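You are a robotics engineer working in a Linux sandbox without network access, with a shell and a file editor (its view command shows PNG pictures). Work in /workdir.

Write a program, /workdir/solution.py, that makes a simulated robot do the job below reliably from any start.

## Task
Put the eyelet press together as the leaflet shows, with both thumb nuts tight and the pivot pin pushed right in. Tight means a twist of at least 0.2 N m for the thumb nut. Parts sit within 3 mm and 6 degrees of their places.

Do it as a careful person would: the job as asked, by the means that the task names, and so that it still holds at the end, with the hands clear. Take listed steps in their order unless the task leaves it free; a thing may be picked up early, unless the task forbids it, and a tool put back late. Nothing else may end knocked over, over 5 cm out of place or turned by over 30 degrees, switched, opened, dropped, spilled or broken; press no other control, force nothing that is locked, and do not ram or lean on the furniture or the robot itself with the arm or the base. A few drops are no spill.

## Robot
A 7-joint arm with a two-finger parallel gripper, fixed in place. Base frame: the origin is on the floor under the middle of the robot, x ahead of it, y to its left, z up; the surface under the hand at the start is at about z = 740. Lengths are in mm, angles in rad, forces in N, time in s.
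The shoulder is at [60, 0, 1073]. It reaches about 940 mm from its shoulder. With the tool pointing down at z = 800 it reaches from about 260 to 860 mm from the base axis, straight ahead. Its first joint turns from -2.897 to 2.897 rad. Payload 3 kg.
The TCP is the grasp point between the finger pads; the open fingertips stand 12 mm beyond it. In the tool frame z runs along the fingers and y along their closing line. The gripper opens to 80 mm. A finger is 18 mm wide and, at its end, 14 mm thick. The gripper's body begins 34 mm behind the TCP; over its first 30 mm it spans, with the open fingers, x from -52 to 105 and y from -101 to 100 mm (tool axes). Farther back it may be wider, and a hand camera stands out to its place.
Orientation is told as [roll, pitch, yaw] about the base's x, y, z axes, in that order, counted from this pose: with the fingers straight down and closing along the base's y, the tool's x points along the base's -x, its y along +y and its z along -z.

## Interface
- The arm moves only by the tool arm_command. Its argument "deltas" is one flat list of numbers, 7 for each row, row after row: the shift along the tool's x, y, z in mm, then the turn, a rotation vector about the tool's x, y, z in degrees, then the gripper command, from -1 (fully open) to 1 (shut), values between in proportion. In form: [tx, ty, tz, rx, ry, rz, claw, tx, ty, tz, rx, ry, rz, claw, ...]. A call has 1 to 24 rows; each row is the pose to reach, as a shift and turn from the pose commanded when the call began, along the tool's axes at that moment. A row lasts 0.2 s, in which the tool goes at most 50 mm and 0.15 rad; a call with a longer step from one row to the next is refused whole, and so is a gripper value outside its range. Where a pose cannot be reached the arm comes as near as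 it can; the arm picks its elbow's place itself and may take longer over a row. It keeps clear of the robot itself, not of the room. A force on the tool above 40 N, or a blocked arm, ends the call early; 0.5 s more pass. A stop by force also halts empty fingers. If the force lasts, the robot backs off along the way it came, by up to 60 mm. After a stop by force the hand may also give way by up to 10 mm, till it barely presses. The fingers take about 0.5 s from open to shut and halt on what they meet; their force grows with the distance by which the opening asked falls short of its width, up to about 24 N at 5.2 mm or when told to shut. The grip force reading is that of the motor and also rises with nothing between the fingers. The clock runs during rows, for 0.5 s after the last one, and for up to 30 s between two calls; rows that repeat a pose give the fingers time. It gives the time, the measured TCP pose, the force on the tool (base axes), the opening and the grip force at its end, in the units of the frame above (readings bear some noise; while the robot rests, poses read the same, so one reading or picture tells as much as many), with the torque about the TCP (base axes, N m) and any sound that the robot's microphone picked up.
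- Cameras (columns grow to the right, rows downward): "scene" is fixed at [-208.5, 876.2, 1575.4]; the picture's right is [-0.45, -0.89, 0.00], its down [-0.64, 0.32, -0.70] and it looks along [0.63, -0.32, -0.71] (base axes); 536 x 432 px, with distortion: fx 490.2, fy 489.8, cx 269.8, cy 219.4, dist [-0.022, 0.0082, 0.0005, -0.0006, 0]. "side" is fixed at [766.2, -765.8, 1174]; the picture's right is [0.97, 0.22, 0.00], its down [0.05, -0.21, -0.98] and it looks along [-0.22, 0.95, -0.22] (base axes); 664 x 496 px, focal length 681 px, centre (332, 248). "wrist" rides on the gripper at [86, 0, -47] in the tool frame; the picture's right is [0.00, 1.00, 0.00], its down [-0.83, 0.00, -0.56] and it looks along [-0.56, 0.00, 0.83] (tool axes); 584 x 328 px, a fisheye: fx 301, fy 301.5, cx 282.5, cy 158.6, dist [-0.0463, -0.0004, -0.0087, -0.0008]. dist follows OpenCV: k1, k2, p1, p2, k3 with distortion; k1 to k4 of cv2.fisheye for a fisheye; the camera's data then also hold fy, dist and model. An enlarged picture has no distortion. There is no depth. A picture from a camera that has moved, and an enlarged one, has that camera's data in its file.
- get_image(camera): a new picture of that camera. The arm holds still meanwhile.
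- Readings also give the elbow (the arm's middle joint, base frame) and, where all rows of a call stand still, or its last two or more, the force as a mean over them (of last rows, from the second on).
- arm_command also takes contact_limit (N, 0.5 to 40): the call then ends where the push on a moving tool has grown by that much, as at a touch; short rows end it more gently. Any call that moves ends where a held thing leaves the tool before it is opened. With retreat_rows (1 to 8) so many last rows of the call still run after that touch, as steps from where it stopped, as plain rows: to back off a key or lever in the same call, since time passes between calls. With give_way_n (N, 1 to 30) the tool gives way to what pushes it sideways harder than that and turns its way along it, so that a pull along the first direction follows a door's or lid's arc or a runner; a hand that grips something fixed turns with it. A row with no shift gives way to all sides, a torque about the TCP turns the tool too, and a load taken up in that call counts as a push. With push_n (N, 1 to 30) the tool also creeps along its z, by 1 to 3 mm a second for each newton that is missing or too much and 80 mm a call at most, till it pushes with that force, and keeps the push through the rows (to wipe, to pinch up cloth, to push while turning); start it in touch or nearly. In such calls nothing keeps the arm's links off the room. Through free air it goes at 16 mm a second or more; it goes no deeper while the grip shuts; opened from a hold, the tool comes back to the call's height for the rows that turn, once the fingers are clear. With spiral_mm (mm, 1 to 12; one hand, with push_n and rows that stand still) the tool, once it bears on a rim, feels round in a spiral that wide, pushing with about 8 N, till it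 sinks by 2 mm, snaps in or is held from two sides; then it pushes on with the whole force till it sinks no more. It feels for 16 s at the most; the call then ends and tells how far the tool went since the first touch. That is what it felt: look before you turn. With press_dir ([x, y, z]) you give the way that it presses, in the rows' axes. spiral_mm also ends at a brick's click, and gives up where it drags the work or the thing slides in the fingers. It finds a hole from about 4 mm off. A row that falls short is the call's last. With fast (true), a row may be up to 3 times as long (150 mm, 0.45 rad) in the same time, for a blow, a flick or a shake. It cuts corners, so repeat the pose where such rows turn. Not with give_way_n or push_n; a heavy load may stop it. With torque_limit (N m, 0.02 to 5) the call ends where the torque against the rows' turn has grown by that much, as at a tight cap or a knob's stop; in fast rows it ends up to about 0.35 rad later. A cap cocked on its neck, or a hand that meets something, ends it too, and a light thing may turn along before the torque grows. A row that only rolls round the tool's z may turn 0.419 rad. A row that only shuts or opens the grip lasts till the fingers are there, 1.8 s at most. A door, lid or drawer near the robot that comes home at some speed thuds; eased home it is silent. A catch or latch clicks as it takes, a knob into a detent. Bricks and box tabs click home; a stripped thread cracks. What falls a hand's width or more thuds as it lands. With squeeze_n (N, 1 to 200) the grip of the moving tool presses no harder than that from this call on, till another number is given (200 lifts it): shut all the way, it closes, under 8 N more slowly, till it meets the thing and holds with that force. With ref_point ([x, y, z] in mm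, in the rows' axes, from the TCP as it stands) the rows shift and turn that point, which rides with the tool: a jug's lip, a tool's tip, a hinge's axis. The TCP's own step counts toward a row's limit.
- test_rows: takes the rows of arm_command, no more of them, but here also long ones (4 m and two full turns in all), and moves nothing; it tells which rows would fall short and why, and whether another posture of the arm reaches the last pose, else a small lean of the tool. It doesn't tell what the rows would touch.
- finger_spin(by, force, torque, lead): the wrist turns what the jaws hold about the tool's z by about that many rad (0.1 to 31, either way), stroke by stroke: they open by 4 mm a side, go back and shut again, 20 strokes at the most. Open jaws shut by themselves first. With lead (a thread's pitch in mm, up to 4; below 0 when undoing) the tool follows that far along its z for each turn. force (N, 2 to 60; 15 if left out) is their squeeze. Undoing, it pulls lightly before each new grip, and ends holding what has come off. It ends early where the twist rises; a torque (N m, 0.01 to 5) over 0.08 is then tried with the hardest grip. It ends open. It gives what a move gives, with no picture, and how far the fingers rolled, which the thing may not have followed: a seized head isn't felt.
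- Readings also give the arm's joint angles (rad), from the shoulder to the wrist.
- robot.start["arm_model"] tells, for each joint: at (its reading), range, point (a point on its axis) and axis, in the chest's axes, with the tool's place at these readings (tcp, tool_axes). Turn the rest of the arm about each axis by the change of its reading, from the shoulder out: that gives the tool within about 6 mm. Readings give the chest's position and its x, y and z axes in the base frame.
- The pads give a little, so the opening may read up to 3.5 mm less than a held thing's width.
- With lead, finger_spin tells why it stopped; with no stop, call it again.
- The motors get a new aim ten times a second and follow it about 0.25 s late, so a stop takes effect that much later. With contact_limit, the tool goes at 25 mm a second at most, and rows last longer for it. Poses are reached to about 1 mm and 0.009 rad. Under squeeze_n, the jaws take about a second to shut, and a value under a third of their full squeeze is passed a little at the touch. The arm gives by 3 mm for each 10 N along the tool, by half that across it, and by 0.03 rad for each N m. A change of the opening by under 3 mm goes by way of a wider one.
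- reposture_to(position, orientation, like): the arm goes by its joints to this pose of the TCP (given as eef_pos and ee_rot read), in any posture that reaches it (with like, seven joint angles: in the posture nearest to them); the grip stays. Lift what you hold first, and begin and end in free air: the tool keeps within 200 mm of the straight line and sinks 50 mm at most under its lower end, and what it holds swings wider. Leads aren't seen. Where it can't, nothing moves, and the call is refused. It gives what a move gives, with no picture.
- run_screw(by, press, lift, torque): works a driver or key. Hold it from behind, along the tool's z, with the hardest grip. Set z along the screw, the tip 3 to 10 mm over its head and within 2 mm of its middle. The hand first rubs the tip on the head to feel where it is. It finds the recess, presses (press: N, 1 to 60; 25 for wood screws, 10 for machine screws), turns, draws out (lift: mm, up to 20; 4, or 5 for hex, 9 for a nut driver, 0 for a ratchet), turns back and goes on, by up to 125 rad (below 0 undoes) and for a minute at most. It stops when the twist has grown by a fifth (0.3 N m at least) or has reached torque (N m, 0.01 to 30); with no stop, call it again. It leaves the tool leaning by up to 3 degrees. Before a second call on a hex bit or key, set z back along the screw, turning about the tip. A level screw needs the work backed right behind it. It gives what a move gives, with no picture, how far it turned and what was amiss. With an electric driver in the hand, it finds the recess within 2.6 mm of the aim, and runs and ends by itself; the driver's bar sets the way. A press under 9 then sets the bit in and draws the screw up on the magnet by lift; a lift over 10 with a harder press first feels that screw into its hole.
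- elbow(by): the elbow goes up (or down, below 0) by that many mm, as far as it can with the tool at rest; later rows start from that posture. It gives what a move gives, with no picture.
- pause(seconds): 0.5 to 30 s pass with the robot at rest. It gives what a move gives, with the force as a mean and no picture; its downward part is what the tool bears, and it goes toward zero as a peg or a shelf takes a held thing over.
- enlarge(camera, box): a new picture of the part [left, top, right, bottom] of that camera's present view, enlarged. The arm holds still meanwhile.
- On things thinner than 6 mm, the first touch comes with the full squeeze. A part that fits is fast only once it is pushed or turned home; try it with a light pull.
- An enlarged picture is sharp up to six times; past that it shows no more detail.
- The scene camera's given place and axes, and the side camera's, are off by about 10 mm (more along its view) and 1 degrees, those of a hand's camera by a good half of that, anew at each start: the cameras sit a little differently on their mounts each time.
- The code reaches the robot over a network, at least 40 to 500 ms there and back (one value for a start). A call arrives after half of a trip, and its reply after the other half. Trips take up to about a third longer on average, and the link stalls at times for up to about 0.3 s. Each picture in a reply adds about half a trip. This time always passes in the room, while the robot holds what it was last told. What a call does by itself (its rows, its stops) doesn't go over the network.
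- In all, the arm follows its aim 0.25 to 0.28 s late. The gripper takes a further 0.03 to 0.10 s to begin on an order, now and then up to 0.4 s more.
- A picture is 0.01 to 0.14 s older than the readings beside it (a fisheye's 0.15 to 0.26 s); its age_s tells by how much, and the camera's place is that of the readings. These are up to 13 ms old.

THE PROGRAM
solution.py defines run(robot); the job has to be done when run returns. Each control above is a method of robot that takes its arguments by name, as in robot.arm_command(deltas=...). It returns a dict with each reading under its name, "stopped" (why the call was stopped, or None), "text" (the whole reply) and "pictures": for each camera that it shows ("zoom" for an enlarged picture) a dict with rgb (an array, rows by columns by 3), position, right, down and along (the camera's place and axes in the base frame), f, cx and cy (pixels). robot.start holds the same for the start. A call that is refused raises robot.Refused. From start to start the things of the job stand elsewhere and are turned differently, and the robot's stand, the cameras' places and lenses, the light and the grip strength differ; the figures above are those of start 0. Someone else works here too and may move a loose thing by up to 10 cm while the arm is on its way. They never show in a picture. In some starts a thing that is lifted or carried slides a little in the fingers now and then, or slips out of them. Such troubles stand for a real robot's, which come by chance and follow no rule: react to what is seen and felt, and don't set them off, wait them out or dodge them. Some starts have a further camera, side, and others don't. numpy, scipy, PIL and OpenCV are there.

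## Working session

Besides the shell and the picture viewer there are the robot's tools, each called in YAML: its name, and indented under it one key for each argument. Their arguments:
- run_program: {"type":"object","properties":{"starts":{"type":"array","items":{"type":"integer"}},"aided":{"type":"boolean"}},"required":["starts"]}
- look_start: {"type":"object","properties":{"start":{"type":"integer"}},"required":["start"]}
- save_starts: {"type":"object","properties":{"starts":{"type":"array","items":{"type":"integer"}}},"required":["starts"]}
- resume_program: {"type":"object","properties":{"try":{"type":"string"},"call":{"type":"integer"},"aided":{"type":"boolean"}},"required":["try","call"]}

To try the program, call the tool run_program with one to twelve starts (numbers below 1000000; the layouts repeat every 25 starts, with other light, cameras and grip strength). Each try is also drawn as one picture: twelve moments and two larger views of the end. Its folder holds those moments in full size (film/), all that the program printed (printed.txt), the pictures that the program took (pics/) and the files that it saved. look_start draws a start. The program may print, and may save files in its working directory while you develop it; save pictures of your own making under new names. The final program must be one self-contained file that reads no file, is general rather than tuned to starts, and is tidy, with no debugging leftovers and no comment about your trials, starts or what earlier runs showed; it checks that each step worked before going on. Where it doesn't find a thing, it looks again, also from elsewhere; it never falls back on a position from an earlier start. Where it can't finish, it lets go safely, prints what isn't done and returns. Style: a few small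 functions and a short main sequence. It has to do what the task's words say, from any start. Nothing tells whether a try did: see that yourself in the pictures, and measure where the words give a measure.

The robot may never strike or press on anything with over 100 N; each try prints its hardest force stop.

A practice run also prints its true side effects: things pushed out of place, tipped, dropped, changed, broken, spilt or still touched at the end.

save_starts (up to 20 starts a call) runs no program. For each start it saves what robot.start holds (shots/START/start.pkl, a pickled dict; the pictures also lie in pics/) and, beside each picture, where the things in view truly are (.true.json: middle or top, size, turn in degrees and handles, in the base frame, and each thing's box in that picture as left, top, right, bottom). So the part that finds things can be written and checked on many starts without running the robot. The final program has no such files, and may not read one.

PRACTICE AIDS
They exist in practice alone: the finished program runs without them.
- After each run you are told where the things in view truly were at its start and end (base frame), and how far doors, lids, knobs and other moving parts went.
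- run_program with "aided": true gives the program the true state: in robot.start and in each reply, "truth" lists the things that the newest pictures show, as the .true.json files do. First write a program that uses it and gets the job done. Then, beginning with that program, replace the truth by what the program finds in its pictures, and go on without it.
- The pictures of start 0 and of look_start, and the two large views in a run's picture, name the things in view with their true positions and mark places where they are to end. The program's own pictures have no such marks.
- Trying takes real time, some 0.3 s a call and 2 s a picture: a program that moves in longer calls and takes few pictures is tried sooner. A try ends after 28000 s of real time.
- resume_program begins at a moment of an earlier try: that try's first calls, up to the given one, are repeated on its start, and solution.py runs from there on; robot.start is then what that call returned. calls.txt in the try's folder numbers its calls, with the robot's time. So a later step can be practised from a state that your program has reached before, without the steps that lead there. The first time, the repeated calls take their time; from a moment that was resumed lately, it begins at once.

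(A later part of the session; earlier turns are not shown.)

```bash
cd /workdir && cat src/e_find.py src/f_arm.py
```

```text
# ---------------------------------------------------------------- finding things on the table

FLAT, TILTED = [6, 6, 0.05, 0.02, 0.02, 10], [6, 6, 1.5, 3, 3, 10]
LANDMARKS = {"base": ("green", (0, 0, 15)), "leaflet": ("paper", (150, 15, 26)),
             "narrow tray": ("cream", (-15, 20, 4)), "wide tray": ("cream", (0, 60, 4)),
             "head": ("green", (0, 0, 20)), "column": ("green", (0, 0, 45)), "lever": ("red", (17, 0, 100)),
             "gauge": ("black", (-20, 0, 12)), "nut 1": ("brass", (0, 0, 12)), "nut 2": ("brass", (0, 0, 12)),
             "ram": ("black", (0, 0, 5)), "pin": ("black", (0, 0, 8)),
             "die": ("steel", (0, 0, 21)), "spring": ("steel", (0, 0, 16))}
ROUND = ("die", "spring", "nut 1", "nut 2", "ram", "pin")
# How a part can rest on the table, as turns about its x and y: first as it is laid out, then as it may fall.
RESTS = {"die": [(0, 0), (0, 90), (0, 153)], "gauge": [(0, 0), (93, 0), (-93, 0), (0, 191.5)],
         "column": [(0, 0), (90, 0), (0, 90)], "head": [(0, 0), (90, 0), (-90, 0)],
         "nut 1": [(0, 0), (0, 90), (0, 180)], "nut 2": [(0, 0), (0, 90), (0, 180)], "spring": [(0, 0), (0, 90)],
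         "ram": [(0, 83), (0, 180)], "lever": [(0, 0), (86, 0), (-86, 0)], "pin": [(0, 90), (0, 180)]}


def rests(name):
    turns = [turn(X, x) @ turn(Y, y) for x, y in RESTS.get(name, [(0, 0)])]
    return [shift(z=-apply(R, SHAPES[name].corners)[:, 2].min() * (name in RESTS)) @ R for R in turns]


def edge_map(view, blur):
    """The direction of the picture's edges as a doubled angle, spread over so many pixels."""
    gy, gx = np.gradient(view.tone, axis=(0, 1))
    power = np.sum(gx * gx + gy * gy, 2)
    doubled = np.dstack([np.sum(gx * gx - gy * gy, 2), np.sum(2 * gx * gy, 2)])
    return cv2.GaussianBlur(doubled / (cv2.blur(power, (5, 5)) + 8e-4)[..., None], (0, 0), blur)


def paint_share(shape, T, view, places=np.zeros((1, 3))):
    """How much of the shape shows in its own paints, with the pose shifted by each of the places."""
    return np.prod([sample(view.paints[paint], view.project(places[:, None] + apply(T, points))).mean(1)
                    ** (0.5 if paint == "steel" else 1) for paint, points in shape.inside], 0)


def guesses(name, rest, view, table):
    """(Score, pose) where the outline and the paints of the thing, at rest on the table, suit the picture."""
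    shape, (paint, mark), found = SHAPES[name], LANDMARKS[name], []
    step = int(np.clip(shape.half.max() / 11, 2, 9))
    pixels = step * np.argwhere(cv2.blur(view.paints[paint], (step ** 2,) * 2)[::step, ::step] > 0.3)[:, ::-1]
    edges = edge_map(view, 0.6 * step)
    places = view.on_level(pixels, table + 2 + apply(rest, mark)[2])
    places = places[view.shows(places) & (norm(places[:, :2], axis=1) < 1030)].astype(np.float32)
    i, outline = shape.edges_seen(apply(inv(rest), 400 * Z))
    i, outline = i[::len(i) // 70 + 1], outline[::len(i) // 70 + 1]
    for yaw in range(0, 360, 360 if name in ROUND and abs(rest[2, 2]) > 0.99 else 6) if len(places) else ():
        T = pose((turn(Z, yaw) @ rest)[:3, :3]) @ shift(*np.negative(mark))
        share = paint_share(shape, T, view, places)
        best = np.flatnonzero(share >= 0.5 * share.max())
        along = shape.along[i] @ T[:3, :3].T @ view.camera[:3, :2]
        doubled = 2 * np.arctan2(along[:, 1], along[:, 0])
        px = view.project(places[best, None] + apply(T, outline))
        met = -np.sum(sample(edges, px) * np.c_[np.cos(doubled), np.sin(doubled)], 2) * view.frames(px)
        match = share[best] * met.sum(1) / (view.frames(px).sum(1) + len(i))
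        found += [(match[k], shift(*places[best[k]]) @ T) for k in np.argsort(-match)[:1000 // step ** 2]]
    return distinct(shape, found, 3 * step, 12)


def distinct(shape, found, apart, count):
    """The best of these (score, pose) that lie apart from each other."""
    found = sorted(found, key=lambda f: -f[0])
    ends = np.array([apply(T, shape.middle + np.diag(shape.half)) for _, T in found])
    kept, free = [], np.ones(len(found), bool)
    while free.any() and len(kept) < count:
        kept.append(np.argmax(free))
        free &= norm(ends - ends[kept[-1]], axis=2).max(1) > apart
    return [found[k] for k in kept]


def overlap(shape, T, things):
    """The share of the shape that would lie inside other things."""
    points = apply(T, np.concatenate([points for _, points in shape.inside]))
    return max([np.mean(other.distance(apply(inv(U), points)) < -1) for other, U in things], default=0)


def gap_under(shape, T, things, table):
    """How far the thing is above the table or the broad thing that bears it."""
    low = apply(T, shape.corners)
    low = (low[low[:, 2] < low[:, 2].min() + 2] * 0.7 + 0.3 * apply(T, shape.middle))[:, :2], low[:, 2].min()
    tops = np.array([solid.top(low[0], U) for other, U in things for solid in other.solids] + [0 * low[0][:, 0] + table])
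    return low[1] - np.median(np.where(tops < low[1] + 12, tops, table).max(0))


def freedom(name, T):
    return TILTED if name == "gauge" or T[2, 2] < 0.99 else FLAT


def refine(name, T, views, reach, things, table):
    """(Score, pose) of a thing that rests on the table or on other things, fitted from near T."""
    shape = SHAPES[name]
    views = [view for view in views if view.frames(view.project(apply(T, shape.points))).any()] or views
    if freedom(name, T) is FLAT:
        ray = apply(T, LANDMARKS[name][1]) - np.mean([view.camera[:3, 3] for view in views], 0)
        T = shift(*-ray / ray[2] * gap_under(shape, T, things, table)) @ T
    T, score = fit(shape, T, views, freedom(name, T), reach)
    sense = ramp(overlap(shape, T, things), 0.35, 0.05) * ramp(abs(gap_under(shape, T, things, table)), 25, 5)
    return score * sense * max((paint_share(shape, T, v)[0] for v in views if v.wide), default=1) ** 0.5, T


def polish(name, T, views, things, table):
    """The best (score, pose) from T and from poses turned a little against it."""
    about, reach = shift(*apply(T, LANDMARKS[name][1])), np.clip(SHAPES[name].half.max() / 7, 3, 7)
    turns = {"lever": [turn(Z, a) for a in (-30, -15, 15, 30)], "gauge": [turn(T[:3, 1], a) for a in (-14, -7, 7, 14)],
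             "ram": [turn(T[:3, 1], a) for a in (-12, 12)], "pin": [turn(T[:3, 1], -10)]}.get(name, [])
    turns += [shift(*x * T[:3, 0]) for x in (-102, 102)] * (name == "leaflet")
    turns += [shift(2 * x, 2 * y) for x, y, _ in circle(1, 0, n=5)] * (name in ROUND)
    return max((refine(name, about @ D @ inv(about) @ T, views, reach, things, table) for D in [np.eye(4)] + turns),
               key=lambda found: found[0])


def search(name, rest, views, things, table):
    """Likely (score, pose) of the thing where it rests this way up, best first."""
    shape, size = SHAPES[name], SHAPES[name].half.max()
    rough = [(match, T) for view in views for match, T in guesses(name, rest, view, table)
             if overlap(shape, T, things) < 0.5]
    found = distinct(shape, [refine(name, T, views, np.clip(size / 7, 3, 12), things, table)
                             for _, T in distinct(shape, rough, 5 + size / 8, 16)], 10, 4)
    return distinct(shape, [polish(name, T, views, things, table) for _, T in found], 10, 4)

# ---------------------------------------------------------------- the arm

class Trouble(Exception):
    """A step did not work."""


class Arm:
    """Moves the tool and keeps track of the pose that was commanded."""

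    def __init__(self, robot):
        self.robot, self.reading, self.claw, self.bias = robot, robot.start, -1.0, np.eye(4)
        self.aim, self.load = self.tool, 0.0
        model = robot.start["arm_model"]
        self.zero, self.limits = np.array(model["at"]), np.array(model["range"]).T
        self.axes, self.pivots = unit(np.array(model["axis"])), np.array(model["point"])
        self.chest = pose(np.transpose(robot.start["chest axes"]), robot.start["chest position"])
        self.flange = pose(Rotation.from_matrix(np.transpose(model["tool_axes"])).as_matrix(), model["tcp"])
        self.shoulder = apply(self.chest, self.pivots[0])

    @property
    def tool(self):
        axes = Rotation.from_euler("xyz", self.reading["ee_rot"]).as_matrix()
        return pose(axes, self.reading["eef_pos"]) @ DOWN @ self.bias

    @property
    def joints(self):
        return np.array(self.reading["joint angles"])

    @property
    def opening(self):
        return self.reading["grip_width"]

    @property
    def force(self):
        return np.array(self.reading["wrist_force"])

    @property
    def is_empty(self):
        """Whether the fingers have shut further than their load would let them."""
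        return self.claw == 1 and self.opening < self.load - 5

    def forward(self, q):
        """For rows of joint angles: the tool's poses, and each joint's axes and places."""
        R, p = np.tile(self.chest[:3, :3], (len(q), 1, 1)), np.tile(self.chest[:3, 3], (len(q), 1))
        axes, pivots = [], []
        for axis, pivot, a in zip(self.axes, self.pivots, (q - self.zero).T[:, :, None, None]):
            axes.append(R @ axis)
            pivots.append(R @ pivot + p)
            K = np.cross(np.eye(3), axis)
            R = R @ (np.eye(3) + np.sin(a) * K + (1 - np.cos(a)) * (K @ K))
            p = pivots[-1] - R @ pivot
        T = np.tile(np.eye(4), (len(q), 1, 1))
        T[:, :3, :3], T[:, :3, 3] = R, p
        return T @ self.flange, np.array(axes), np.array(pivots)

    def forearm(self, q):
        """Points along the core of the wrist and the forearm, for rows of joint angles."""
        _, axes, pivots = self.forward(q)
        return np.stack([pivots[5] + share * (pivots[3] - pivots[5]) + side * (1 - share) * axes[5]
                         for share in (0, 0.2, 0.4, 0.6) for side in (-70, 0, 70)], 1)

    def postures(self, tools, like=None, margin=0.14):
        """Elbow-up joint angles for each tool pose, so far inside the joints' ranges; NaN where there are none."""
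        tools = np.array(tools)
        if like is None:
            out = np.arctan2(*(tools[:, :2, 3] - 200 * tools[:, :2, 2] - self.shoulder[:2]).T[::-1])
            yaw = np.arctan2(-tools[:, 1, 0] - tools[:, 0, 1], tools[:, 1, 1] - tools[:, 0, 0])
            middle = self.limits[:, 6].mean()
            like = np.tile([0, 0.4, 0, 1.7, 0, 0.9, 0], (len(tools), 1))
            like[:, 0], like[:, 6] = out, (out - yaw - middle + np.pi) % (2 * np.pi) - np.pi + middle
        q = np.broadcast_to(like, (len(tools), 7)).copy()
        low, high = self.limits + [[margin], [-margin]]
        low[3] = 0.48 + margin
        for k in range(40):
            T, axes, pivots = self.forward(q)
            J = np.concatenate([np.cross(axes, T[:, :3, 3] - pivots) / 300, axes], 2).transpose(1, 2, 0)
            twist = Rotation.from_matrix(tools[:, :3, :3] @ T[:, :3, :3].transpose(0, 2, 1)).as_rotvec()
            error = np.c_[(tools[:, :3, 3] - T[:, :3, 3]) / 300, twist]
            ease = np.zeros_like(q)
            ease[:, 2] = -0.4 * q[:, 2] * (k < 28)
            rest = error[..., None] - J @ ease[..., None]
            Jt = J.transpose(0, 2, 1)
            step = ease + (Jt @ np.linalg.solve(J @ Jt + 1e-3 * np.eye(6), rest))[..., 0]
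            q = np.clip(q + step / np.maximum(1, norm(step, axis=1, keepdims=True) / 0.5), low, high)
        q[norm(error, axis=1) > 1e-3] = np.nan
        return q

    def swing(self, T, q):
        """Goes by the joints."""
        orientation = Rotation.from_matrix((T @ DOWN)[:3, :3]).as_euler("xyz")
        return self.arrived(T, self.robot.reposture_to(position=T[:3, 3].tolist(), orientation=orientation.tolist(),
                                                       like=q.tolist()))

    def arrived(self, T, reading):
        self.reading = reading
        short = reading["stopped"] or "out of reach" in reading["text"]
        self.aim = self.tool if short else T
        if self.is_empty:
            raise Trouble("it is not in the fingers")
        return not short

    def rows(self, poses, **options):
        """Runs through the poses; tells whether it got to the last."""
        for part in (poses[k:k + 24] for k in range(0, len(poses), 24)):
            steps = [inv(self.aim) @ T for T in part]
            deltas = [float(v) for D in steps for v in (*D[:3, 3], *np.degrees(rotvec(D)), self.claw)]
            if not self.arrived(part[-1], self.robot.arm_command(deltas=deltas, **options)):
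                return False
        return True

    def line(self, T, step=25.0, roll=6.0, wait=0, rest=0, **options):
        """Goes straight to T by so many mm and degrees a row, with still rows before and after."""
        D = inv(self.aim) @ T
        n = int(max(norm(D[:3, 3]) / step, np.degrees(norm(rotvec(D))) / roll)) + 1
        way = [between(self.aim, T, (k + 1) / n) for k in range(n)]
        return self.rows([self.aim] * wait + way + [T] * rest, **options)

    def creep(self, T):
        """Goes slowly to T, where nothing should be in the way."""
        if not self.line(T, 4, rest=1, contact_limit=5) and norm(self.tool[:3, 3] - T[:3, 3]) > 3:
            raise Trouble("something is in the way")

    def settle(self, T, tip=(0, 0, 0)):
        """Corrects the aim till a point that rides with the tool is where it would be at T."""
        for gain in (0.8, 0.6, 0.5, 0.4):
            miss, twist = apply(T, tip) - apply(self.tool, tip), rotvec(inv(self.tool) @ T)
            if norm(miss) < 0.55 and norm(twist) < 0.012:
                break
            about = shift(*tip) @ nudge([0, 0, 0, *twist * (norm(twist) > 0.008)]) @ inv(shift(*tip))
            self.rows([shift(*gain * miss) @ self.aim @ about] * 2)

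    def press(self, way, force, rows):
        """Pushes this way with so many newtons, and gives way to the sides meanwhile."""
        self.rows([self.aim] * rows, push_n=force, give_way_n=1.5, press_dir=(way @ self.aim[:3, :3]).tolist())
        self.aim = self.tool

    def open(self, opening):
        self.claw = 1 - min(opening, 80) / 40
        self.rows([self.aim] * 2)

    def shut(self, width):
        """Shuts the fingers on a thing of this width; from now on each move checks that it is still there."""
        self.claw, self.load = 1, width
        self.rows([self.aim] * 3, squeeze_n=200)
```

```bash
cd /workdir && cat src/g_plan.py src/h_bench.py
```

```text
# ---------------------------------------------------------------- choosing grasps

# Where the middle of the pads may go on each part (they close along y), the width there, and the extra cost.
PINCHES = {
    "die": [(shift(z=z), 20, 0) for z in (19, 24)],
    "gauge": [(shift(x, 0, 4), 34, abs(x) / 40) for x in range(-56, 57, 14)]
             + [(shift(-67.3, 0, 20), 28, 1.5), (shift(-67.3, 0, 24) @ turn(Z, 90), 7.6, 5)],
    "column": [(shift(x, 0, 47), 34, abs(x) / 10) for x in range(-36, 37, 12)]
              + [(shift(x, y, 27.5) @ turn(X, 90), 55, 4) for x in (-34, 34) for y in (-8, 8)],
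    "head": [(shift(x, 0, 17), 34, abs(x + 7) / 8) for x in range(-7, 29, 7)]
            + [(shift(x, 0, z), 26, abs(x + 7) / 8) for x in (-24, -31) for z in (42, 56)]
            + [(shift(-36.5, 0, 48) @ turn(Z, 90), 40, 5)],
    "nut 1": [(shift(z=12), 26, 0)],
    "nut 2": [(shift(z=12), 26, 0)],
    "spring": [(shift(z=z), 23.3, 0) for z in (12, 15)],
    "ram": [(shift(z=z), 26, 0) for z in (7, 10, 13)] + [(shift(z=z), 12, 1) for z in (-16, -32)],
    "lever": [(HANDLE @ shift(z=85) @ turn(Z, a), 20.9, abs(a) / 90) for a in range(-60, 91, 30)],
    "pin": [(shift(z=z), 16, 0) for z in (8, 11, 14)],
}
GAP = 6.0
# Sideways and upward margins (mm), with what it costs to come nearer than that.
FINGER_MARGINS = ((1, 1, np.inf), (3, 1, 3), (5, 1, 1), (8, 2.5, 0.6))
BODY_MARGINS = ((2, 2, np.inf), (5, 5, 3), (10, 10, 1), (20, 20, 0.3))
ARM_MARGINS = ((50, 60, np.inf), (75, 85, 1))
PART_MARGINS = ((8, -1, np.inf), (25, -1, 1))


def spins(name, step=15):
    """The turns that leave a part looking the same."""
    return np.array([turn(Z, a) for a in range(0, 360, step if name in ROUND else 180 if name == "column" else 360)])


def levelled(name, T):
    """A round part that lies, turned about its own axis till its y is level."""
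    if name not in ROUND or abs(T[2, 2]) > 0.99:
        return T
    y = unit(np.cross(Z, T[:3, 2]))
    return pose(np.c_[np.cross(y, T[:3, 2]), y, T[:3, 2]], T[:3, 3])


def distance(things, points):
    """How far the points are from the nearest of the things, at the least."""
    flat = points.reshape(-1, 3)
    gaps = np.full(len(flat), 200.0)
    for shape, T in things:
        near = norm(flat - apply(T, shape.middle), axis=1) < norm(shape.half) + gaps
        gaps[near] = np.minimum(gaps[near], shape.distance(apply(inv(T), flat[near])))
    return gaps.reshape(points.shape[:-1])


def skin(shape, spacing):
    """Points on the edges and just under the faces of a shape."""
    low, high = shape.middle - shape.half, shape.middle + shape.half
    grid = np.stack(np.meshgrid(*(np.arange(b - 0.5, a, -spacing) for a, b in zip(low, high))), -1).reshape(-1, 3)
    depth = shape.distance(grid)
    return np.r_[shape.corners, shape.points, grid[(depth < 0) & (depth > -spacing)]]


@cache
def hand_points(width):
    """Points on the fingers, as they go from this width to open, and on the rest of the hand."""
    body = skin(hand_shape(width), 8)
    return np.concatenate([skin(hand_shape(w, False), 4) for w in (width, width + 2 * GAP)]), body[body[:, 2] < -33]


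@cache
def grasps(name):
    """The tool poses in the part's frame at which it can be held, with their widths, depths and costs."""
    shape, found = SHAPES[name], []
    pad = np.array([(x, 0, z) for x in np.arange(-8.5, 9) for z in np.arange(-5.5, 12) if abs(x) + z < 18])
    for frame, width, cost in PINCHES[name]:
        hand = hand_shape(width + 2 * GAP)
        for lean, flip, back in product(range(0, 360, 10), (0,) if name in ROUND else (0, 180), range(3, 14, 2)):
            G = frame @ turn(Y, lean) @ turn(Z, flip) @ DOWN @ shift(z=-back)
            patch = pad[shape.distance(apply(G, pad + (width / 2 - 0.6) * Y)) < 0]
            room = hand.distance(apply(inv(G), shape.points[::3])).min()
            if len(patch) > 20 and room > 2.5:
                found.append((G, width, 12 - patch[:, 2].min(), cost + 12 / norm(patch.std(0)) + 2 * (room < 4.5)))
    return tuple(map(np.array, zip(*found)))


class Relief:
    """The heights of the things around a place, one for each square millimetre."""

    def __init__(self, things, table, around, half=420):
        self.corner, self.heights = np.round(around[:2]) - half, np.full((2 * half, 2 * half), table, np.float32)
        for shape, T in things:
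            for solid in shape.solids:
                corners = apply(T, solid.corners)[:, :2] - self.corner
                low, high = np.clip([corners.min(0), corners.max(0) + 2], 0, 2 * half).astype(int)
                part = np.s_[low[0]:high[0], low[1]:high[1]]
                top = solid.top(np.moveaxis(np.mgrid[part], 0, -1) + self.corner, T)
                self.heights[part] = np.maximum(self.heights[part], top)

    def crowding(self, points, margins):
        """The cost of each row of points coming down this near to the things."""
        cells = np.clip(points[..., :2] - (self.corner - 0.5).astype(np.float32), 0, len(self.heights) - 1).astype(np.int32)
        cells, cost = cells[..., 0] * len(self.heights) + cells[..., 1], np.zeros(len(points))
        for aside, above, price in margins:
            disc = cv2.getStructuringElement(cv2.MORPH_ELLIPSE if aside < 15 else cv2.MORPH_RECT, (2 * aside + 1,) * 2)
            cost[(points[..., 2] - cv2.dilate(self.heights, disc).ravel()[cells]).min(1) < above] += price
        return cost


def stance_costs(arm, relief, tools, widths):
    """What it costs to bring the hand down to each of these poses: for crowding and for the arm's posture."""
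    cost = np.zeros(len(tools))
    for width in set(widths):
        for points, margins in zip(hand_points(width), (FINGER_MARGINS, BODY_MARGINS)):
            left = np.flatnonzero((widths == width) & np.isfinite(cost))
            for i in (left[k:k + 1000] for k in range(0, len(left), 1000)):
                T = tools[i].astype(np.float32)
                cost[i] += relief.crowding(np.float32(points) @ T[:, :3, :3].transpose(0, 2, 1) + T[:, None, :3, 3], margins)
    i = np.flatnonzero(np.isfinite(cost))
    if len(i):
        q = arm.postures(tools[i])
        cost[i[np.isnan(q[:, 0])]] = np.inf
        q = np.nan_to_num(q)
        spare = np.minimum(q - arm.limits[0], arm.limits[1] - q).min(1)
        cost[i] += relief.crowding(arm.forearm(q), ARM_MARGINS) + ramp(spare, 0.5, 0) + ramp(q[:, 3], 1.0, 0.6)
    return cost


def holding_costs(arm, relief, tools, widths, most_lean=62, most_roll=22):
    """The cost of each tool pose in a table that has a row for each width."""
    lean, roll = np.degrees(np.arccos(np.clip(-tools[..., 2, 2], -1, 1))), np.degrees(np.abs(tools[..., 2, 1]))
    i = np.nonzero((lean < most_lean) & (roll < most_roll))
    cost = np.full(lean.shape, np.inf)
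    cost[i] = (lean[i] / 35) ** 2 + stance_costs(arm, relief, tools[i], widths[i[0]])
    return cost

# ---------------------------------------------------------------- moving over the bench, and looking at it

LOOK_HEIGHT, TALLEST, SEEN = 290, 140, 0.19
SWEEPS = ((660, 22, (-38, -19, 0, 19, 38)), (520, 22, (56, 28, 0, -28, -56)), (730, 15, (-28, -9, 9, 28)))


class Bench:
    """What the robot knows of the things on the table, and how it finds that out."""

    def __init__(self, robot):
        self.robot, self.arm, self.mount, self.table = robot, Arm(robot), MOUNT.copy(), 740.0
        self.poses, self.built, self.upset, self.held, self.hold = {}, [], set(), None, None
        self.lens, scene = robot.start["pictures"]["wrist"], robot.start["pictures"]["scene"]
        self.ahead = heading(scene["position"] + scene["along"] * (self.table - scene["position"][2]) / scene["along"][2])
        self.on_table = [self.arm.tool[:3, 3]]

    def things(self, *but):
        return [(SHAPES[name], T) for name, T in self.poses.items() if name not in but]

    def relief(self, around, *but):
        return Relief(self.things(*but), self.table, around[:3, 3])

    def hand(self, tool):
        """The fingers and their load at this tool pose."""
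        load = {self.held: (SHAPES[self.held], tool @ self.hold)} if self.held else {}
        return {"fingers": (hand_shape(round(self.arm.opening) - 4, False), tool), **load}

    def room(self, postures):
        """How far the arm and its load keep from the things in each posture, and how high they are over the table."""
        points = hand_shape(80).points[::12]
        if self.held:
            points = np.r_[points, apply(self.hold, SHAPES[self.held].points[::8])]
        points = np.array([apply(T, points) for T in self.arm.forward(postures)[0]])
        gaps = [distance(self.things(), p) - thick for p, thick in ((points, 0), (self.arm.forearm(postures), 55))]
        return np.concatenate(gaps, 1).min(1), points[..., 2].min(1) - self.table

    def over(self, T, q, height):
        """The pose at this height over T, drawn in as far as the reach requires, and its posture."""
        rise = max(self.table + height - T[2, 3], 0)
        tools = [shift(*-share * rise * unit(T[:2, 3]), rise) @ T for share in (0, 0.1, 0.25, 0.5, -0.25)]
        return next(((U, p) for U, p in zip(tools, self.arm.postures(tools, q, 0.07)) if np.isfinite(p[0])), (tools[0], q))

    def go(self, T):
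        """Goes up, across by the joints as low as is safe, and slowly down to T."""
        arm, goal = self.arm, self.arm.postures([T], None, 0.07)[0]
        if np.isnan(goal[0]):
            raise Trouble("it is out of reach")
        for height in range(190, 431, 30):
            (A, start), (B, end) = self.over(arm.aim, arm.joints, height), self.over(T, goal, height)
            gap, level = self.room(np.linspace(start, end, 30))
            if gap.min() > 20 and level.min() > TALLEST + 20:
                break
        if A[2, 3] > arm.aim[2, 3] + 3:
            arm.line(A, 20)
        if not self.held and arm.claw > -1:
            arm.open(80)
        stages = np.linspace(arm.joints, end, int(np.abs(end - arm.joints)[:6].max() / 1.2) + 2)[1:]
        for U, q in zip([*arm.forward(stages)[0][:-1], B], stages):
            if not arm.swing(U, q):
                raise Trouble("the arm was stopped")
        if B[2, 3] > T[2, 3] + 1:
            arm.creep(T)

    def picture(self, points=None):
        """A view of the hand camera: enlarged on these points, or else as wide as it is high."""
        lens, size = self.lens, np.array(self.lens["rgb"].shape[1::-1])
        middle, half = np.array([lens["cx"], lens["cy"]]), size[1] / 2
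        if points is not None:
            K = np.array([[lens["f"], 0, lens["cx"]], [0, lens["fy"], lens["cy"]], [0, 0, 1]])
            local = np.maximum(apply(inv(self.arm.tool @ self.mount), points), (-np.inf, -np.inf, 1))[None]
            px = cv2.fisheye.projectPoints(local, np.zeros(3), np.zeros(3), K, np.array(lens["dist"]))[0][0].clip(0, size)
            middle, half = (px.min(0) + px.max(0)) / 2, np.clip(np.ptp(px, axis=0).max() / 2 + 14, 28, half)
        middle = np.clip(middle, half, size - half)
        shot = self.robot.enlarge(camera="wrist", box=np.r_[middle - half, middle + half].astype(int).tolist())
        shot = shot["pictures"]["zoom"]
        axes = Rotation.from_matrix(np.c_[shot["right"], shot["down"], shot["along"]]).as_matrix()
        tool = pose(axes, shot["position"]) @ inv(MOUNT)
        self.arm.bias = self.arm.bias @ inv(self.arm.tool) @ tool
        view = View(shot, tool, self.mount, self.arm.opening, wide=points is None)
        view.hand = self.hand(tool)
        return view

    def screened(self, views, name):
        """The views, each knowing what may stand in front of this thing."""
        for view in views:
            view.screens = self.things(name) + [thing for key, thing in view.hand.items() if key != name]
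        return views

    def viewpoint(self, spot, yaw, pitch):
        R = turn(Z, heading(spot) + yaw) @ turn(Y, pitch) @ DOWN
        eye, sight = (R @ self.mount)[:3, 3], (R @ self.mount)[:3, 2]
        return shift(*spot - eye + sight * (self.table + LOOK_HEIGHT + eye[2] - spot[2]) / sight[2]) @ R

    def sight(self, name, points, tool):
        """The share of these points of a thing that would show from this tool pose."""
        camera = tool @ self.mount
        x, y, z = np.abs(apply(inv(camera), points).T)
        covered = hidden(points, camera[:3, 3], self.things(name) + list(self.hand(tool).values()))
        return np.mean((x < z) & (y < 0.55 * z) & ~covered)

    def go_to_best(self, tools, merit):
        """Goes to the best of these poses that the arm can take with room to spare."""
        postures = self.arm.postures(tools)
        fit_for_it = np.isfinite(postures[:, 0]) & (self.room(np.nan_to_num(postures))[0] > 22)
        if not fit_for_it.any():
            raise Trouble("there is no place to look from")
        self.go(max(np.array(tools)[fit_for_it], key=merit))

    def look_at(self, name, T, unlike=None, wide=False):
        """Goes to where the thing shows best, from another side than in the view given, and takes a picture."""
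        points = apply(T, SHAPES[name].points[::3])
        spot = points.mean(0)

        def merit(tool):
            eye = apply(tool, self.mount[:3, 3])
            apart = 0 if unlike is None else min(angle(eye - spot, unlike.camera[:3, 3] - spot), 45)
            slant = abs(angle(eye - spot, Z) - 29) + abs(angle(tool[:2, 0], -spot[:2]) - 55) / 4
            return apart / 100 + self.sight(name, points, tool) - slant / 300

        self.go_to_best([self.viewpoint(spot, *way) for way in product(range(-120, 121, 20), (-25, -10, 5, 20))], merit)
        return self.picture(None if wide else points)

    def look_twice(self, name, T, wide=False):
        first = self.look_at(name, T, None, wide)
        return self.screened([first, self.look_at(name, T, first, wide)], name)

    def sweep(self, reach, pitch, azimuths):
        views = []
        for azimuth in azimuths:
            self.go(turn(Z, self.ahead + azimuth) @ shift(reach, 0, self.table + 360) @ turn(Y, pitch) @ DOWN)
            views.append(self.picture())
        return views

    def candidates(self, name, views):
        """Likely (score, pose) of a thing in wide views, best first; an upset part may lie any way up."""
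        found = [f for rest in rests(name)[:None if name in self.upset else 1]
                 for f in search(name, rest, self.screened(views, name), self.things(name), self.table) if f[0] > 0.05]
        found = sorted(found, key=lambda f: -f[0])[:6]
        note("search", name, [(round(float(s), 2), *T[:3, 3].astype(int).tolist()) for s, T in found])  #dbg
        return found

    def identify(self, name, views):
        """Finds a thing in wide views; where that leaves doubt, it looks closely at each likely place."""
        found = self.candidates(name, views)
        if not found:
            return
        rivals = sum(score > 0.65 * found[0][0] for score, _ in found[1:])
        if name == "leaflet":
            found = self.candidates(name, self.sweep(480, -15, [heading(found[0][1][:, 3]) - self.ahead])) or found
        elif name in RESTS and (found[0][0] < 0.2 or rivals or name in ("die", *self.upset)):
            closer, close, spot = [], None, np.zeros(3)
            for _, T in found:
                if norm(apply(T, SHAPES[name].middle) - spot) > 15:
                    if closer and max(score for score, _ in closer) > 0.36:
                        break
                    close, spot = self.look_at(name, T), apply(T, SHAPES[name].middle)
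                closer.append(polish(name, T, self.screened([close], name), self.things(name), self.table))
                show("identify", name, [close], *closer[-1])  #dbg
            found = [f for f in closer if f[0] > SEEN]
        if found:
            self.poses[name] = max(found, key=lambda f: f[0])[1]

    def survey(self, wanted):
        """Finds all things anew, looking from further places while something is missing."""
        self.poses = {name: T for name, T in self.poses.items() if self.built and name in self.built + ["base"]}
        views = []
        for sweep in SWEEPS:
            views += self.sweep(*sweep)
            for name in LANDMARKS:
                if name not in self.poses and name != self.held and (name == "base" or "base" in self.poses):
                    self.identify(name, views)
                    if name == "leaflet" and np.array_equal(self.mount, MOUNT):
                        self.calibrate()
            if len(self.poses) + bool(self.held) == len(SHAPES) or self.built and wanted in self.poses:
                break
            self.upset |= set(RESTS) - set(self.poses)
        self.on_table += [p for name, T in self.poses.items() for p in apply(T, SHAPES[name].corners[::3])]
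        scene_shot(self, views)  #dbg

    def calibrate(self):
        """Measures how the hand camera sits on its mount, and with it the base and the table's height."""
        base, views = self.poses.pop("base"), []
        for yaw, pitch in ((-80, 5), (-30, 20), (0, -10), (80, 5)):
            self.go(self.viewpoint(apply(base, 45 * Z), yaw, pitch))
            self.arm.rows([self.arm.aim])
            views.append(self.picture(apply(base, SHAPES["base"].corners)))
        fingers = [self.picture(apply(self.arm.tool, [(9, 36 * side, 14), (-9, 56 * side, -10)])) for side in (-1, 1)]
        for also, reach in (([], 12), ([], 7), (fingers, 4)):
            base = calibrate(self.mount, base, self.screened(views, "base"), also, reach)
        scores = [fit(SHAPES["base"], base, [view], FLAT, 1)[1] for view in views]
        note("mount", self.mount[:3, 3] - MOUNT[:3, 3], base[2, 3], np.array(scores))  #dbg
        if min(scores) < SEEN:
            self.mount[:] = MOUNT
            raise Trouble("the base could not be measured")
        self.poses["base"], self.table = base, base[2, 3]

    def locate(self, name):
        """Measures a loose part from two sides; if it is gone, looks for it nearby and then everywhere."""
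        last = self.poses.get(name)
        for scope in ("there", "nearby", "everywhere"):
            if scope == "nearby" and last is not None:
                self.identify(name, self.look_twice(name, last, wide=True))
            if scope == "everywhere":
                self.survey(name)
            if name in self.poses:
                T = was = self.poses.pop(name)
                views = self.look_twice(name, T)
                score, T = polish(name, T, views, self.things(), self.table)
                show("locate", name, views, score, T, was)  #dbg
                if score > SEEN:
                    self.poses[name] = levelled(name, T)
                    return views
        raise Trouble("it is not to be seen")

    def measure_hold(self):
        """Measures how the part sits between the fingers; tells whether it could be seen."""
        shape = SHAPES[self.held]
        view, = self.screened([self.picture(apply(self.arm.tool @ self.hold, shape.corners))], self.held)
        score, T = fit_held(shape, view.tool @ self.hold, view)
        show("hold", self.held, [view], score, T, view.tool @ self.hold, view.tool)  #dbg
        if score > SEEN / 2:
            self.hold = inv(view.tool) @ T
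        return score > SEEN / 2

    def measure_press(self, anchor, view, spread, reach):
        """Measures where the base or the head stands, and with it all that is built; tells whether it is there."""
        was = self.poses[anchor]
        T, score = fit(SHAPES[anchor], was, self.screened([view], anchor), spread, reach)
        show("press", anchor, [view], score, T, was, was)  #dbg
        if score > SEEN:
            self.move_press(T @ inv(was))
        return score > SEEN

    def move_press(self, D):
        for name in ["base"] + self.built:
            self.poses[name] = D @ self.poses[name]

    def find_press(self):
        """Measures the press anew, and looks for it if it is no longer in its place."""
        top = "head" if "head" in self.built else "base"
        for _ in range(2):
            if self.measure_press(top, self.look_at(top, self.poses[top]), FLAT, 9):
                return
            views = self.sweep(*SWEEPS[0])
            for view in views:
                view.screens = list(view.hand.values())
            for _, T in search(top, np.eye(4), views, [], self.poses[top][2, 3])[:1]:
                self.move_press(T @ inv(self.poses[top]))
        raise Trouble("the press is not to be seen")

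    def free_spots(self):
        """Two places within easy reach that are on the table and as far from all things as may be."""
        spots = np.array([apply(turn(Z, self.ahead + a), (r, 0, self.table + 2))
                          for r in range(440, 701, 15) for a in range(-50, 51, 2)])
        hull = cv2.convexHull(np.float32(self.on_table)[:, None, :2].copy())
        within = np.array([cv2.pointPolygonTest(hull, spot[:2].tolist(), True) for spot in spots])
        merit = np.min([distance(self.things(), spots), within + 70, 0 * within + 120], 0)
        merit -= np.abs(norm(spots[:, :2], axis=1) - 560) / 20
        first = spots[merit.argmax()]
        second = spots[np.argmax(merit - 1e3 * (norm(spots - first, axis=1) < 120))]
        return [shift(*spot[:2], self.table) for spot in (first, second)]
```

```bash
cd /workdir && cat src/i_route.py src/j_steps.py
```

```text
# ---------------------------------------------------------------- planning the next move

Seat = namedtuple("Seat", "on pose length slack")
Move = namedtuple("Move", "part start grasp width slant goal to_seat")

# In the leaflet's order: what each part goes on, its pose there, how far it slides in along its own z,
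# and how far short of that pose the hand may end.
SEATS = {
    "die": Seat("base", shift(BOSS, 0, 21.4), 12.4, 2),
    "gauge": Seat("base", shift(32.5, 0, 18), STUD_TOP - 18, 4),
    "column": Seat("base", shift(59, 0, 24), STUD_TOP - 24, 6),
    "head": Seat("base", shift(9, 0, 79), STUD_TOP - 79, 4),
    "nut 1": Seat("base", shift(STUDS[0], 0, 104.8), STUD_TOP - 104.8, 12),
    "nut 2": Seat("base", shift(STUDS[1], 0, 104.8), STUD_TOP - 104.8, 12),
    "spring": Seat("head", shift(-74.5, 0, 25.8), 4.2, 2),
    "ram": Seat("head", shift(-74.5, 0, 47.6), 65, 2.5),
    "lever": Seat("head", shift(PIVOT[0], 0, 47), 25, 2),
    "pin": Seat("head", shift(PIVOT[0], -13, PIVOT[1]) @ turn(X, 90), 30, 1.2),
}
REGRASP = 5.0
SLANTS = [(0, 0)] + [(side * roll, side * yaw) for roll, yaw in ((10, 0), (20, 0), (30, 0), (0, 20), (0, 35)) for side in (-1, 1)]


def seat(bench, name):
    return bench.poses[SEATS[name].on] @ SEATS[name].pose


def slanted(tools, roll, yaw):
    """The tool turned askew about the middle of its pads; the part lines up as the fingers shut."""
    tools = tools @ shift(z=3) @ turn(X, roll)
    tools[..., :3, :3] = turn(Z, yaw)[:3, :3] @ tools[..., :3, :3]
    return tools @ shift(z=-3)


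def ways_to_take(bench, name, *without):
    """For each grasp, the cost of picking the part up and the part's pose; and the slant that the reach requires."""
    G, widths, depths, cost = grasps(name)
    T, ways = bench.poses[name], []
    places, relief = T @ spins(name, 15 if abs(T[2, 2]) > 0.9 else 5), bench.relief(T, name, *without)
    for roll, yaw in SLANTS:
        if not (roll and name in ROUND):
            skew = abs(roll + yaw)
            taking = holding_costs(bench.arm, relief, slanted(places @ G[:, None], roll, yaw), widths + skew / 2.5, 62, 32)
            taking[depths < widths / 2 * np.tan(np.radians(abs(roll))) + 2] = np.inf
            ways.append((cost + taking.min(1) + skew / 5, places[taking.argmin(1)], (roll, yaw)))
        if ways[0][0].min() < 9:
            break
    return min(ways, key=lambda way: way[0].min())


def ways_to_seat(bench, name):
    """For each grasp, the cost of sliding the part into its seat, and its turn there."""
    G, widths, _, _ = grasps(name)
    relief, lean = bench.relief(seat(bench, name), name), 3 if "nut" in name else 92
    cost = sum(holding_costs(bench.arm, relief, seat(bench, name) @ shift(z=back) @ spins(name) @ G[:, None], widths, lean, 90)
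               for back in (6 * (name == "column"), SEATS[name].length + 8)) / 2
    line_of_sight = unit(np.array([apply(g, bench.mount[:3, 3]) for g in G]) - SHAPES[name].middle)
    return cost.min(1) + 4 * ramp(line_of_sight[:, 2], 0.8, 0.95) * (name in ROUND), spins(name)[cost.argmin(1)]


def resting_places(bench, name, T):
    """Poses in which the part, now at T, can be put down at a free spot: the usual way up, if it can be."""
    usual = name in ROUND or np.argmin([angle(rest[2, :3], T[2, :3]) for rest in rests(name)]) == 0
    return np.array([spot @ turn(Z, heading(spot[:, 3]) + yaw) @ rest for spot in bench.free_spots()
                     for rest in rests(name)[:1 if usual else None] for yaw in range(0, 360, 45)])


def ways_to_rest(bench, name, T, G, widths):
    """For each grasp and resting place: the cost of holding the part there, and its pose."""
    places = resting_places(bench, name, T)
    relief = Relief(bench.things(name), bench.table, places[:, :3, 3].mean(0), 700)
    crowding = relief.crowding(np.array([apply(U, SHAPES[name].points) for U in places]), PART_MARGINS)
    places = places[:, None] @ spins(name, 180)
    cost = holding_costs(bench.arm, relief, places @ G[:, None, None], widths)
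    return cost.min(2) + crowding, places[np.arange(len(places)), cost.argmin(2)]


def plan(bench, name, jitter):
    """The next move: the part into its seat, or to where it can be held better, or a neighbour out of its way."""
    ways = {name: ways_to_take(bench, name)}
    gain = {other: ways_to_take(bench, name, other)[0].min() + 7 for other, T in bench.poses.items()
            if ways[name][0].min() > 12 and other in SEATS and other not in bench.built + [name]
            and norm(T[:3, 3] - bench.poses[name][:3, 3]) < 200}
    part = min({name: ways[name][0].min(), **gain}.items(), key=lambda item: item[1])[0]
    G, widths, _, cost = grasps(part)
    taking, starts, slant = ways.get(part) or ways_to_take(bench, part)
    taking = taking + max(jitter - 2, 0) * np.random.default_rng(jitter).random(len(G))
    giving, goals = ways_to_seat(bench, name) if part == name else (np.full(len(G), np.inf), None)
    to_seat = True
    if (taking + giving).min() > 8 + REGRASP:
        resting, places = ways_to_rest(bench, part, bench.poses[part], G, widths)
        rest_of_way = giving
        for _ in range(2):
            via = resting + REGRASP + ((cost + rest_of_way)[:, None] + resting).min(0) if part == name else resting
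            rest_of_way = np.minimum(giving, via.min(1))
        if (taking + via.min(1)).min() < (taking + giving).min():
            giving, goals, to_seat = via.min(1), places[np.arange(len(G)), via.argmin(1)], False
    k = np.argmin(taking + giving)
    note("plan", part, "seat" if to_seat else "table", "cost", cost[k], taking[k] - cost[k], giving[k], "slant", slant, "at", G[k][:3, 3], "z", G[k][:3, 2], "x", G[k][:3, 0])  #dbg
    if taking[k] + giving[k] == np.inf:
        raise Trouble("there is no way to hold it")
    return Move(part, starts[k], G[k], widths[k], slant, goals[k], to_seat)

# ---------------------------------------------------------------- the steps

HOPS = np.concatenate([circle(r, 0, n=n) @ turn(Z, 40 * r)[:3, :3] for r, n in ((0, 2), (0.8, 4), (1.6, 8), (2.6, 12))])
STROKE, FACET = 108, 36


def reach_for(bench, move):
    """Brings the open fingers round the part, after a last look from just above it; gives its pose between them."""
    arm, name = bench.arm, move.part
    bench.go(shift(z=75) @ slanted(move.start @ move.grasp, *move.slant))
    view = bench.picture(apply(move.start, SHAPES[name].corners))
    T, score = fit(SHAPES[name], move.start, bench.screened([view], name), freedom(name, move.start), 3)
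    show("last", name, [view], score, T, move.start)  #dbg
    if score < SEEN:
        raise Trouble("it is no longer where it was")
    tool = slanted(T @ move.grasp, *move.slant)
    arm.open(move.width + 2 * GAP + abs(sum(move.slant)) / 2.5)
    arm.creep(shift(z=22) @ tool)
    arm.settle(shift(z=22) @ tool)
    arm.line(shift(z=-22) @ arm.aim, 2, rest=1, contact_limit=4)
    miss = (inv(tool) @ arm.tool)[:3, 3]
    note("  down", miss)  #dbg
    if norm(miss) > 3.5:
        raise Trouble("the fingers did not get round it")
    return shift(-miss[0], 0, -miss[2]) @ inv(move.grasp)


def take(bench, move):
    bench.hold, bench.held = reach_for(bench, move), move.part
    del bench.poses[move.part]
    bench.arm.shut(move.width)
    bench.arm.line(shift(z=40) @ bench.arm.aim, 4)
    note("  lifted", move.width, bench.arm.opening, bench.arm.reading["finger_force"])  #dbg


def let_go(bench, way=Z):
    arm = bench.arm
    bench.poses[bench.held], bench.held = arm.tool @ bench.hold, None
    arm.open(arm.load + 2 * GAP)
    arm.line(shift(*30 * way) @ arm.aim, 4)


def set_down(bench, place):
    """Puts the held part on the table."""
    arm = bench.arm
    bench.go(shift(z=25) @ place @ inv(bench.hold))
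    bench.measure_hold()
    tool = place @ inv(bench.hold)
    arm.creep(shift(z=5) @ tool)
    arm.settle(shift(z=5) @ tool)
    arm.line(shift(z=-6.5) @ arm.aim, 0.5, rest=1, contact_limit=2.5)
    note("  set down", (inv(place) @ arm.tool @ bench.hold)[:3, 3])  #dbg
    let_go(bench)


def bring(bench, spin):
    """Carries the held part to just before its seat, and lines it up by sight."""
    arm, name = bench.arm, bench.held
    anchor, length = SEATS[name].on, SEATS[name].length

    def tool(back):
        return seat(bench, name) @ spin @ shift(z=length + back) @ inv(bench.hold)

    for moved_on in (False, True):
        if moved_on:
            bench.find_press()
        points = apply(bench.poses[anchor], SHAPES[anchor].points[::3])
        lookouts = [shift(z=up) @ tool(10) @ shift(0, aside) for up in (25, 50, 90, 150) for aside in (0, -70, 70)]
        lookouts += [bench.viewpoint(points.mean(0), 0, 5) @ shift(0, aside) for aside in (-120, 120)]
        bench.go_to_best(lookouts, lambda T: bench.sight(anchor, points, T) - norm((T - tool(10))[:3, 3]) / 1200
                         - norm(rotvec(inv(T) @ tool(10))))
        if bench.measure_press(anchor, bench.picture(points), FLAT, 5):
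            break
    else:
        raise Trouble("the press is not to be seen")
    if not bench.measure_hold():
        raise Trouble("it sits badly in the fingers")
    if norm(rotvec(inv(arm.aim) @ tool(10))) > 0.3:
        bench.go(tool(10))
    else:
        arm.creep(shift(z=arm.aim[2, 3] - tool(10)[2, 3]) @ tool(10))
        arm.creep(tool(10))
    if bench.sight(anchor, points, arm.tool) > 0.3:
        bench.measure_press(anchor, bench.picture(points), [0.3, 0.3, 0.02, 0.01, 0.01, 0.2], 1.8)
    bench.measure_hold()
    arm.creep(tool(2))
    arm.settle(tool(2), apply(bench.hold, (0, 0, SHAPES[name].corners[:, 2].min())))


def height(bench):
    """How far the held part still has to go to its seat."""
    return (inv(seat(bench, bench.held)) @ bench.arm.tool @ bench.hold)[2, 3]


def sink(bench, force):
    """Presses the held part toward its seat till it goes no further."""
    before = np.inf
    while height(bench) < before - 0.8 and height(bench) > -4:
        before = height(bench)
        inside = before < SEATS[bench.held].length - 3
        bench.arm.press(-seat(bench, bench.held)[:3, 2], force, int(np.clip(before, 6, 24)) if inside else 7)
        note("  sink", (inv(seat(bench, bench.held)) @ bench.arm.tool @ bench.hold)[:3, 3], bench.arm.force @ seat(bench, bench.held)[:3, :3], angle(seat(bench, bench.held)[:3, 2], (bench.arm.tool @ bench.hold)[:3, 2]))  #dbg


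def feel_in(bench):
    """Slides the held part into its seat; where it catches, it backs off and tries a little to the side."""
    arm, axes = bench.arm, seat(bench, bench.held)[:3, :3]
    square, level, hops = arm.aim[:3, :3], height(bench) - 2, list(HOPS[1:])
    middle = arm.aim[:3, 3]
    while hops:
        sink(bench, 4)
        if height(bench) > SEATS[bench.held].slack and (height(bench) < level - 3 or len(hops) % 6 == 0):
            bench.measure_hold()
        if height(bench) < -3.5:
            raise Trouble("it went past its seat")
        if height(bench) < SEATS[bench.held].slack:
            return
        if height(bench) < level - 3:
            middle, level, hops = arm.tool[:3, 3] + 2 * axes[:, 2], height(bench), list(HOPS[1:])
        arm.line(pose(square, arm.tool[:3, 3] + 2 * axes[:, 2]), 1)
        arm.line(pose(square, middle + axes @ hops.pop(0)), 0.7, contact_limit=3)
    raise Trouble("it does not go in")


def is_seated(bench, name, short=3):
    """Looks whether the part sits in its place, or at most so many mm short of it."""
    for again in (False, True):
        if again:
            bench.find_press()
        T = seat(bench, name)
        views = bench.look_twice(name, T)
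        U, score = max((fit(SHAPES[name], T @ shift(z=z), views, [2, 2, 2, 1, 1, 1], 3) for z in range(0, short, 3)),
                       key=lambda found: found[1])
        show("seated", name, views, score, U, T, T)  #dbg
        off = apply(U - T, SHAPES[name].middle) @ T[:3, :3]
        if score > SEEN and norm(off[:2]) < 3 and -3 < off[2] < short and angle(U[:3, 2], T[:3, 2]) < 6:
            bench.poses[name] = T @ shift(z=off[2] * (short > 3))
            return True
    bench.upset.add(name)
    return False


def free_hand(bench):
    """After a mishap: notes where a lost part has gone, or puts down the one that is still held."""
    arm, name = bench.arm, bench.held
    T = arm.tool @ bench.hold
    if arm.is_empty:
        bench.poses[name] = shift(z=-gap_under(SHAPES[name], T, bench.things(), bench.table)) @ T
        bench.held, arm.load = None, 0
        bench.upset.add(name)
        return
    if norm((inv(seat(bench, name)) @ T)[:2, 3]) < 15 and height(bench) < SEATS[name].length + 10:
        way = (SEATS[name].length + 10 - height(bench)) * seat(bench, name)[:3, 2]
        arm.line(shift(*way) @ arm.aim, 3, give_way_n=2)
    costs, places = ways_to_rest(bench, name, T, inv(bench.hold)[None], np.array([arm.load]))
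    set_down(bench, places[0, costs.argmin()])


def put_in(bench, name, attempt):
    """Makes one move toward getting the part in, or a nut onto its thread; tells whether it is there."""
    short = max(3, 12 * ("nut" in name))
    if name in bench.poses and norm((bench.poses[name] - seat(bench, name))[:2, 3]) < 20 and is_seated(bench, name, short):
        return True
    bench.locate(name)
    move = plan(bench, name, attempt)
    if move.part != name:
        bench.locate(move.part)
        move = plan(bench, name, attempt)
    take(bench, move)
    if not move.to_seat:
        set_down(bench, move.goal)
        return False
    bring(bench, move.goal)
    feel_in(bench)
    let_go(bench, seat(bench, name)[:3, 2])
    return is_seated(bench, name, short)


def twist(arm, start, degrees, pace, squeeze, torque):
    """Grips the nut anew and turns it; tells whether it withstood this torque, and the push that the nut gave."""
    arm.claw = 1 - 34 / 40
    arm.line(start, wait=1, rest=1, roll=20)
    arm.claw, free = 1, arm.force
    arm.rows([start], squeeze_n=squeeze)
    arm.line(start @ turn(Z, degrees) @ shift(z=PITCH * degrees / 360), roll=pace, torque_limit=torque)
    note("  twist", torque, np.degrees(rotvec(inv(start) @ arm.tool))[2], arm.force - free, arm.opening, arm.reading["wrist_torque"][2])  #dbg
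    return "torque" in (arm.reading["stopped"] or ""), arm.force - free


def tighten(bench, name, attempt):
    """Runs the nut down in strokes that keep the fingers off the lever's bracket; tells whether it is tight."""
    arm, grasp, torque = bench.arm, shift(z=16) @ DOWN, max(0.4 - 0.06 * attempt, 0.27)
    if attempt and not is_seated(bench, name, 12):
        raise Trouble("it is not on its stud")
    ends = [arm.postures([bench.poses[name] @ turn(Z, side + a) @ grasp for a in (-54, 0, 54)])[:, 6] for side in (0, 180)]
    nut = bench.poses[name] @ turn(Z, 180 * np.nan_to_num(np.abs(ends - arm.limits[:, 6].mean()).max(1), nan=9).argmin())
    reach_for(bench, Move(name, nut, grasp, 24, (0, 0), None, True))
    start, lowest, arm.load = arm.aim @ turn(Z, -STROKE / 2), (seat(bench, name) @ grasp)[2, 3], 0
    for _ in range(40):
        snug, push = twist(arm, start, STROKE, 15, 12, 0.12)
        if snug:
            break
        start = shift(*0.06 * push[:2], max(-PITCH * STROKE / 360, lowest - start[2, 3])) @ start
    flats = start @ turn(Z, np.degrees(rotvec(inv(start) @ arm.tool)[2]) % FACET)
    tight, _ = twist(arm, flats, 59, 2.5, 200, torque)
    arm.open(36)
    arm.line(shift(z=30) @ arm.aim, 4)
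    return tight and is_seated(bench, name)


def persist(step, bench, name):
    """Repeats a step till it has worked; tells whether it has."""
    for attempt in range(12):
        try:
            if bench.held:
                free_hand(bench)
            if step(bench, name, attempt):
                return True
        except (Trouble, bench.robot.Refused) as trouble:
            print(f"{name}: {trouble}")
            note("TROUBLE", name, trouble)  #dbg
    return False


def withdraw(bench, *_):
    bench.arm.line(shift(z=max(bench.table + 300 - bench.arm.aim[2, 3], 0)) @ bench.arm.aim, 15)
    return True


def run(robot):
    bench = Bench(robot)
    for name in SEATS:
        checkpoint(bench, name)  #dbg
        if name in bench.built: continue  #dbg
        if not persist(put_in, bench, name) or "nut" in name and not persist(tighten, bench, name):
            print("Not done:", ", ".join(part for part in SEATS if part not in bench.built))
            break
        bench.built.append(name)
    persist(withdraw, bench, "hand")
```

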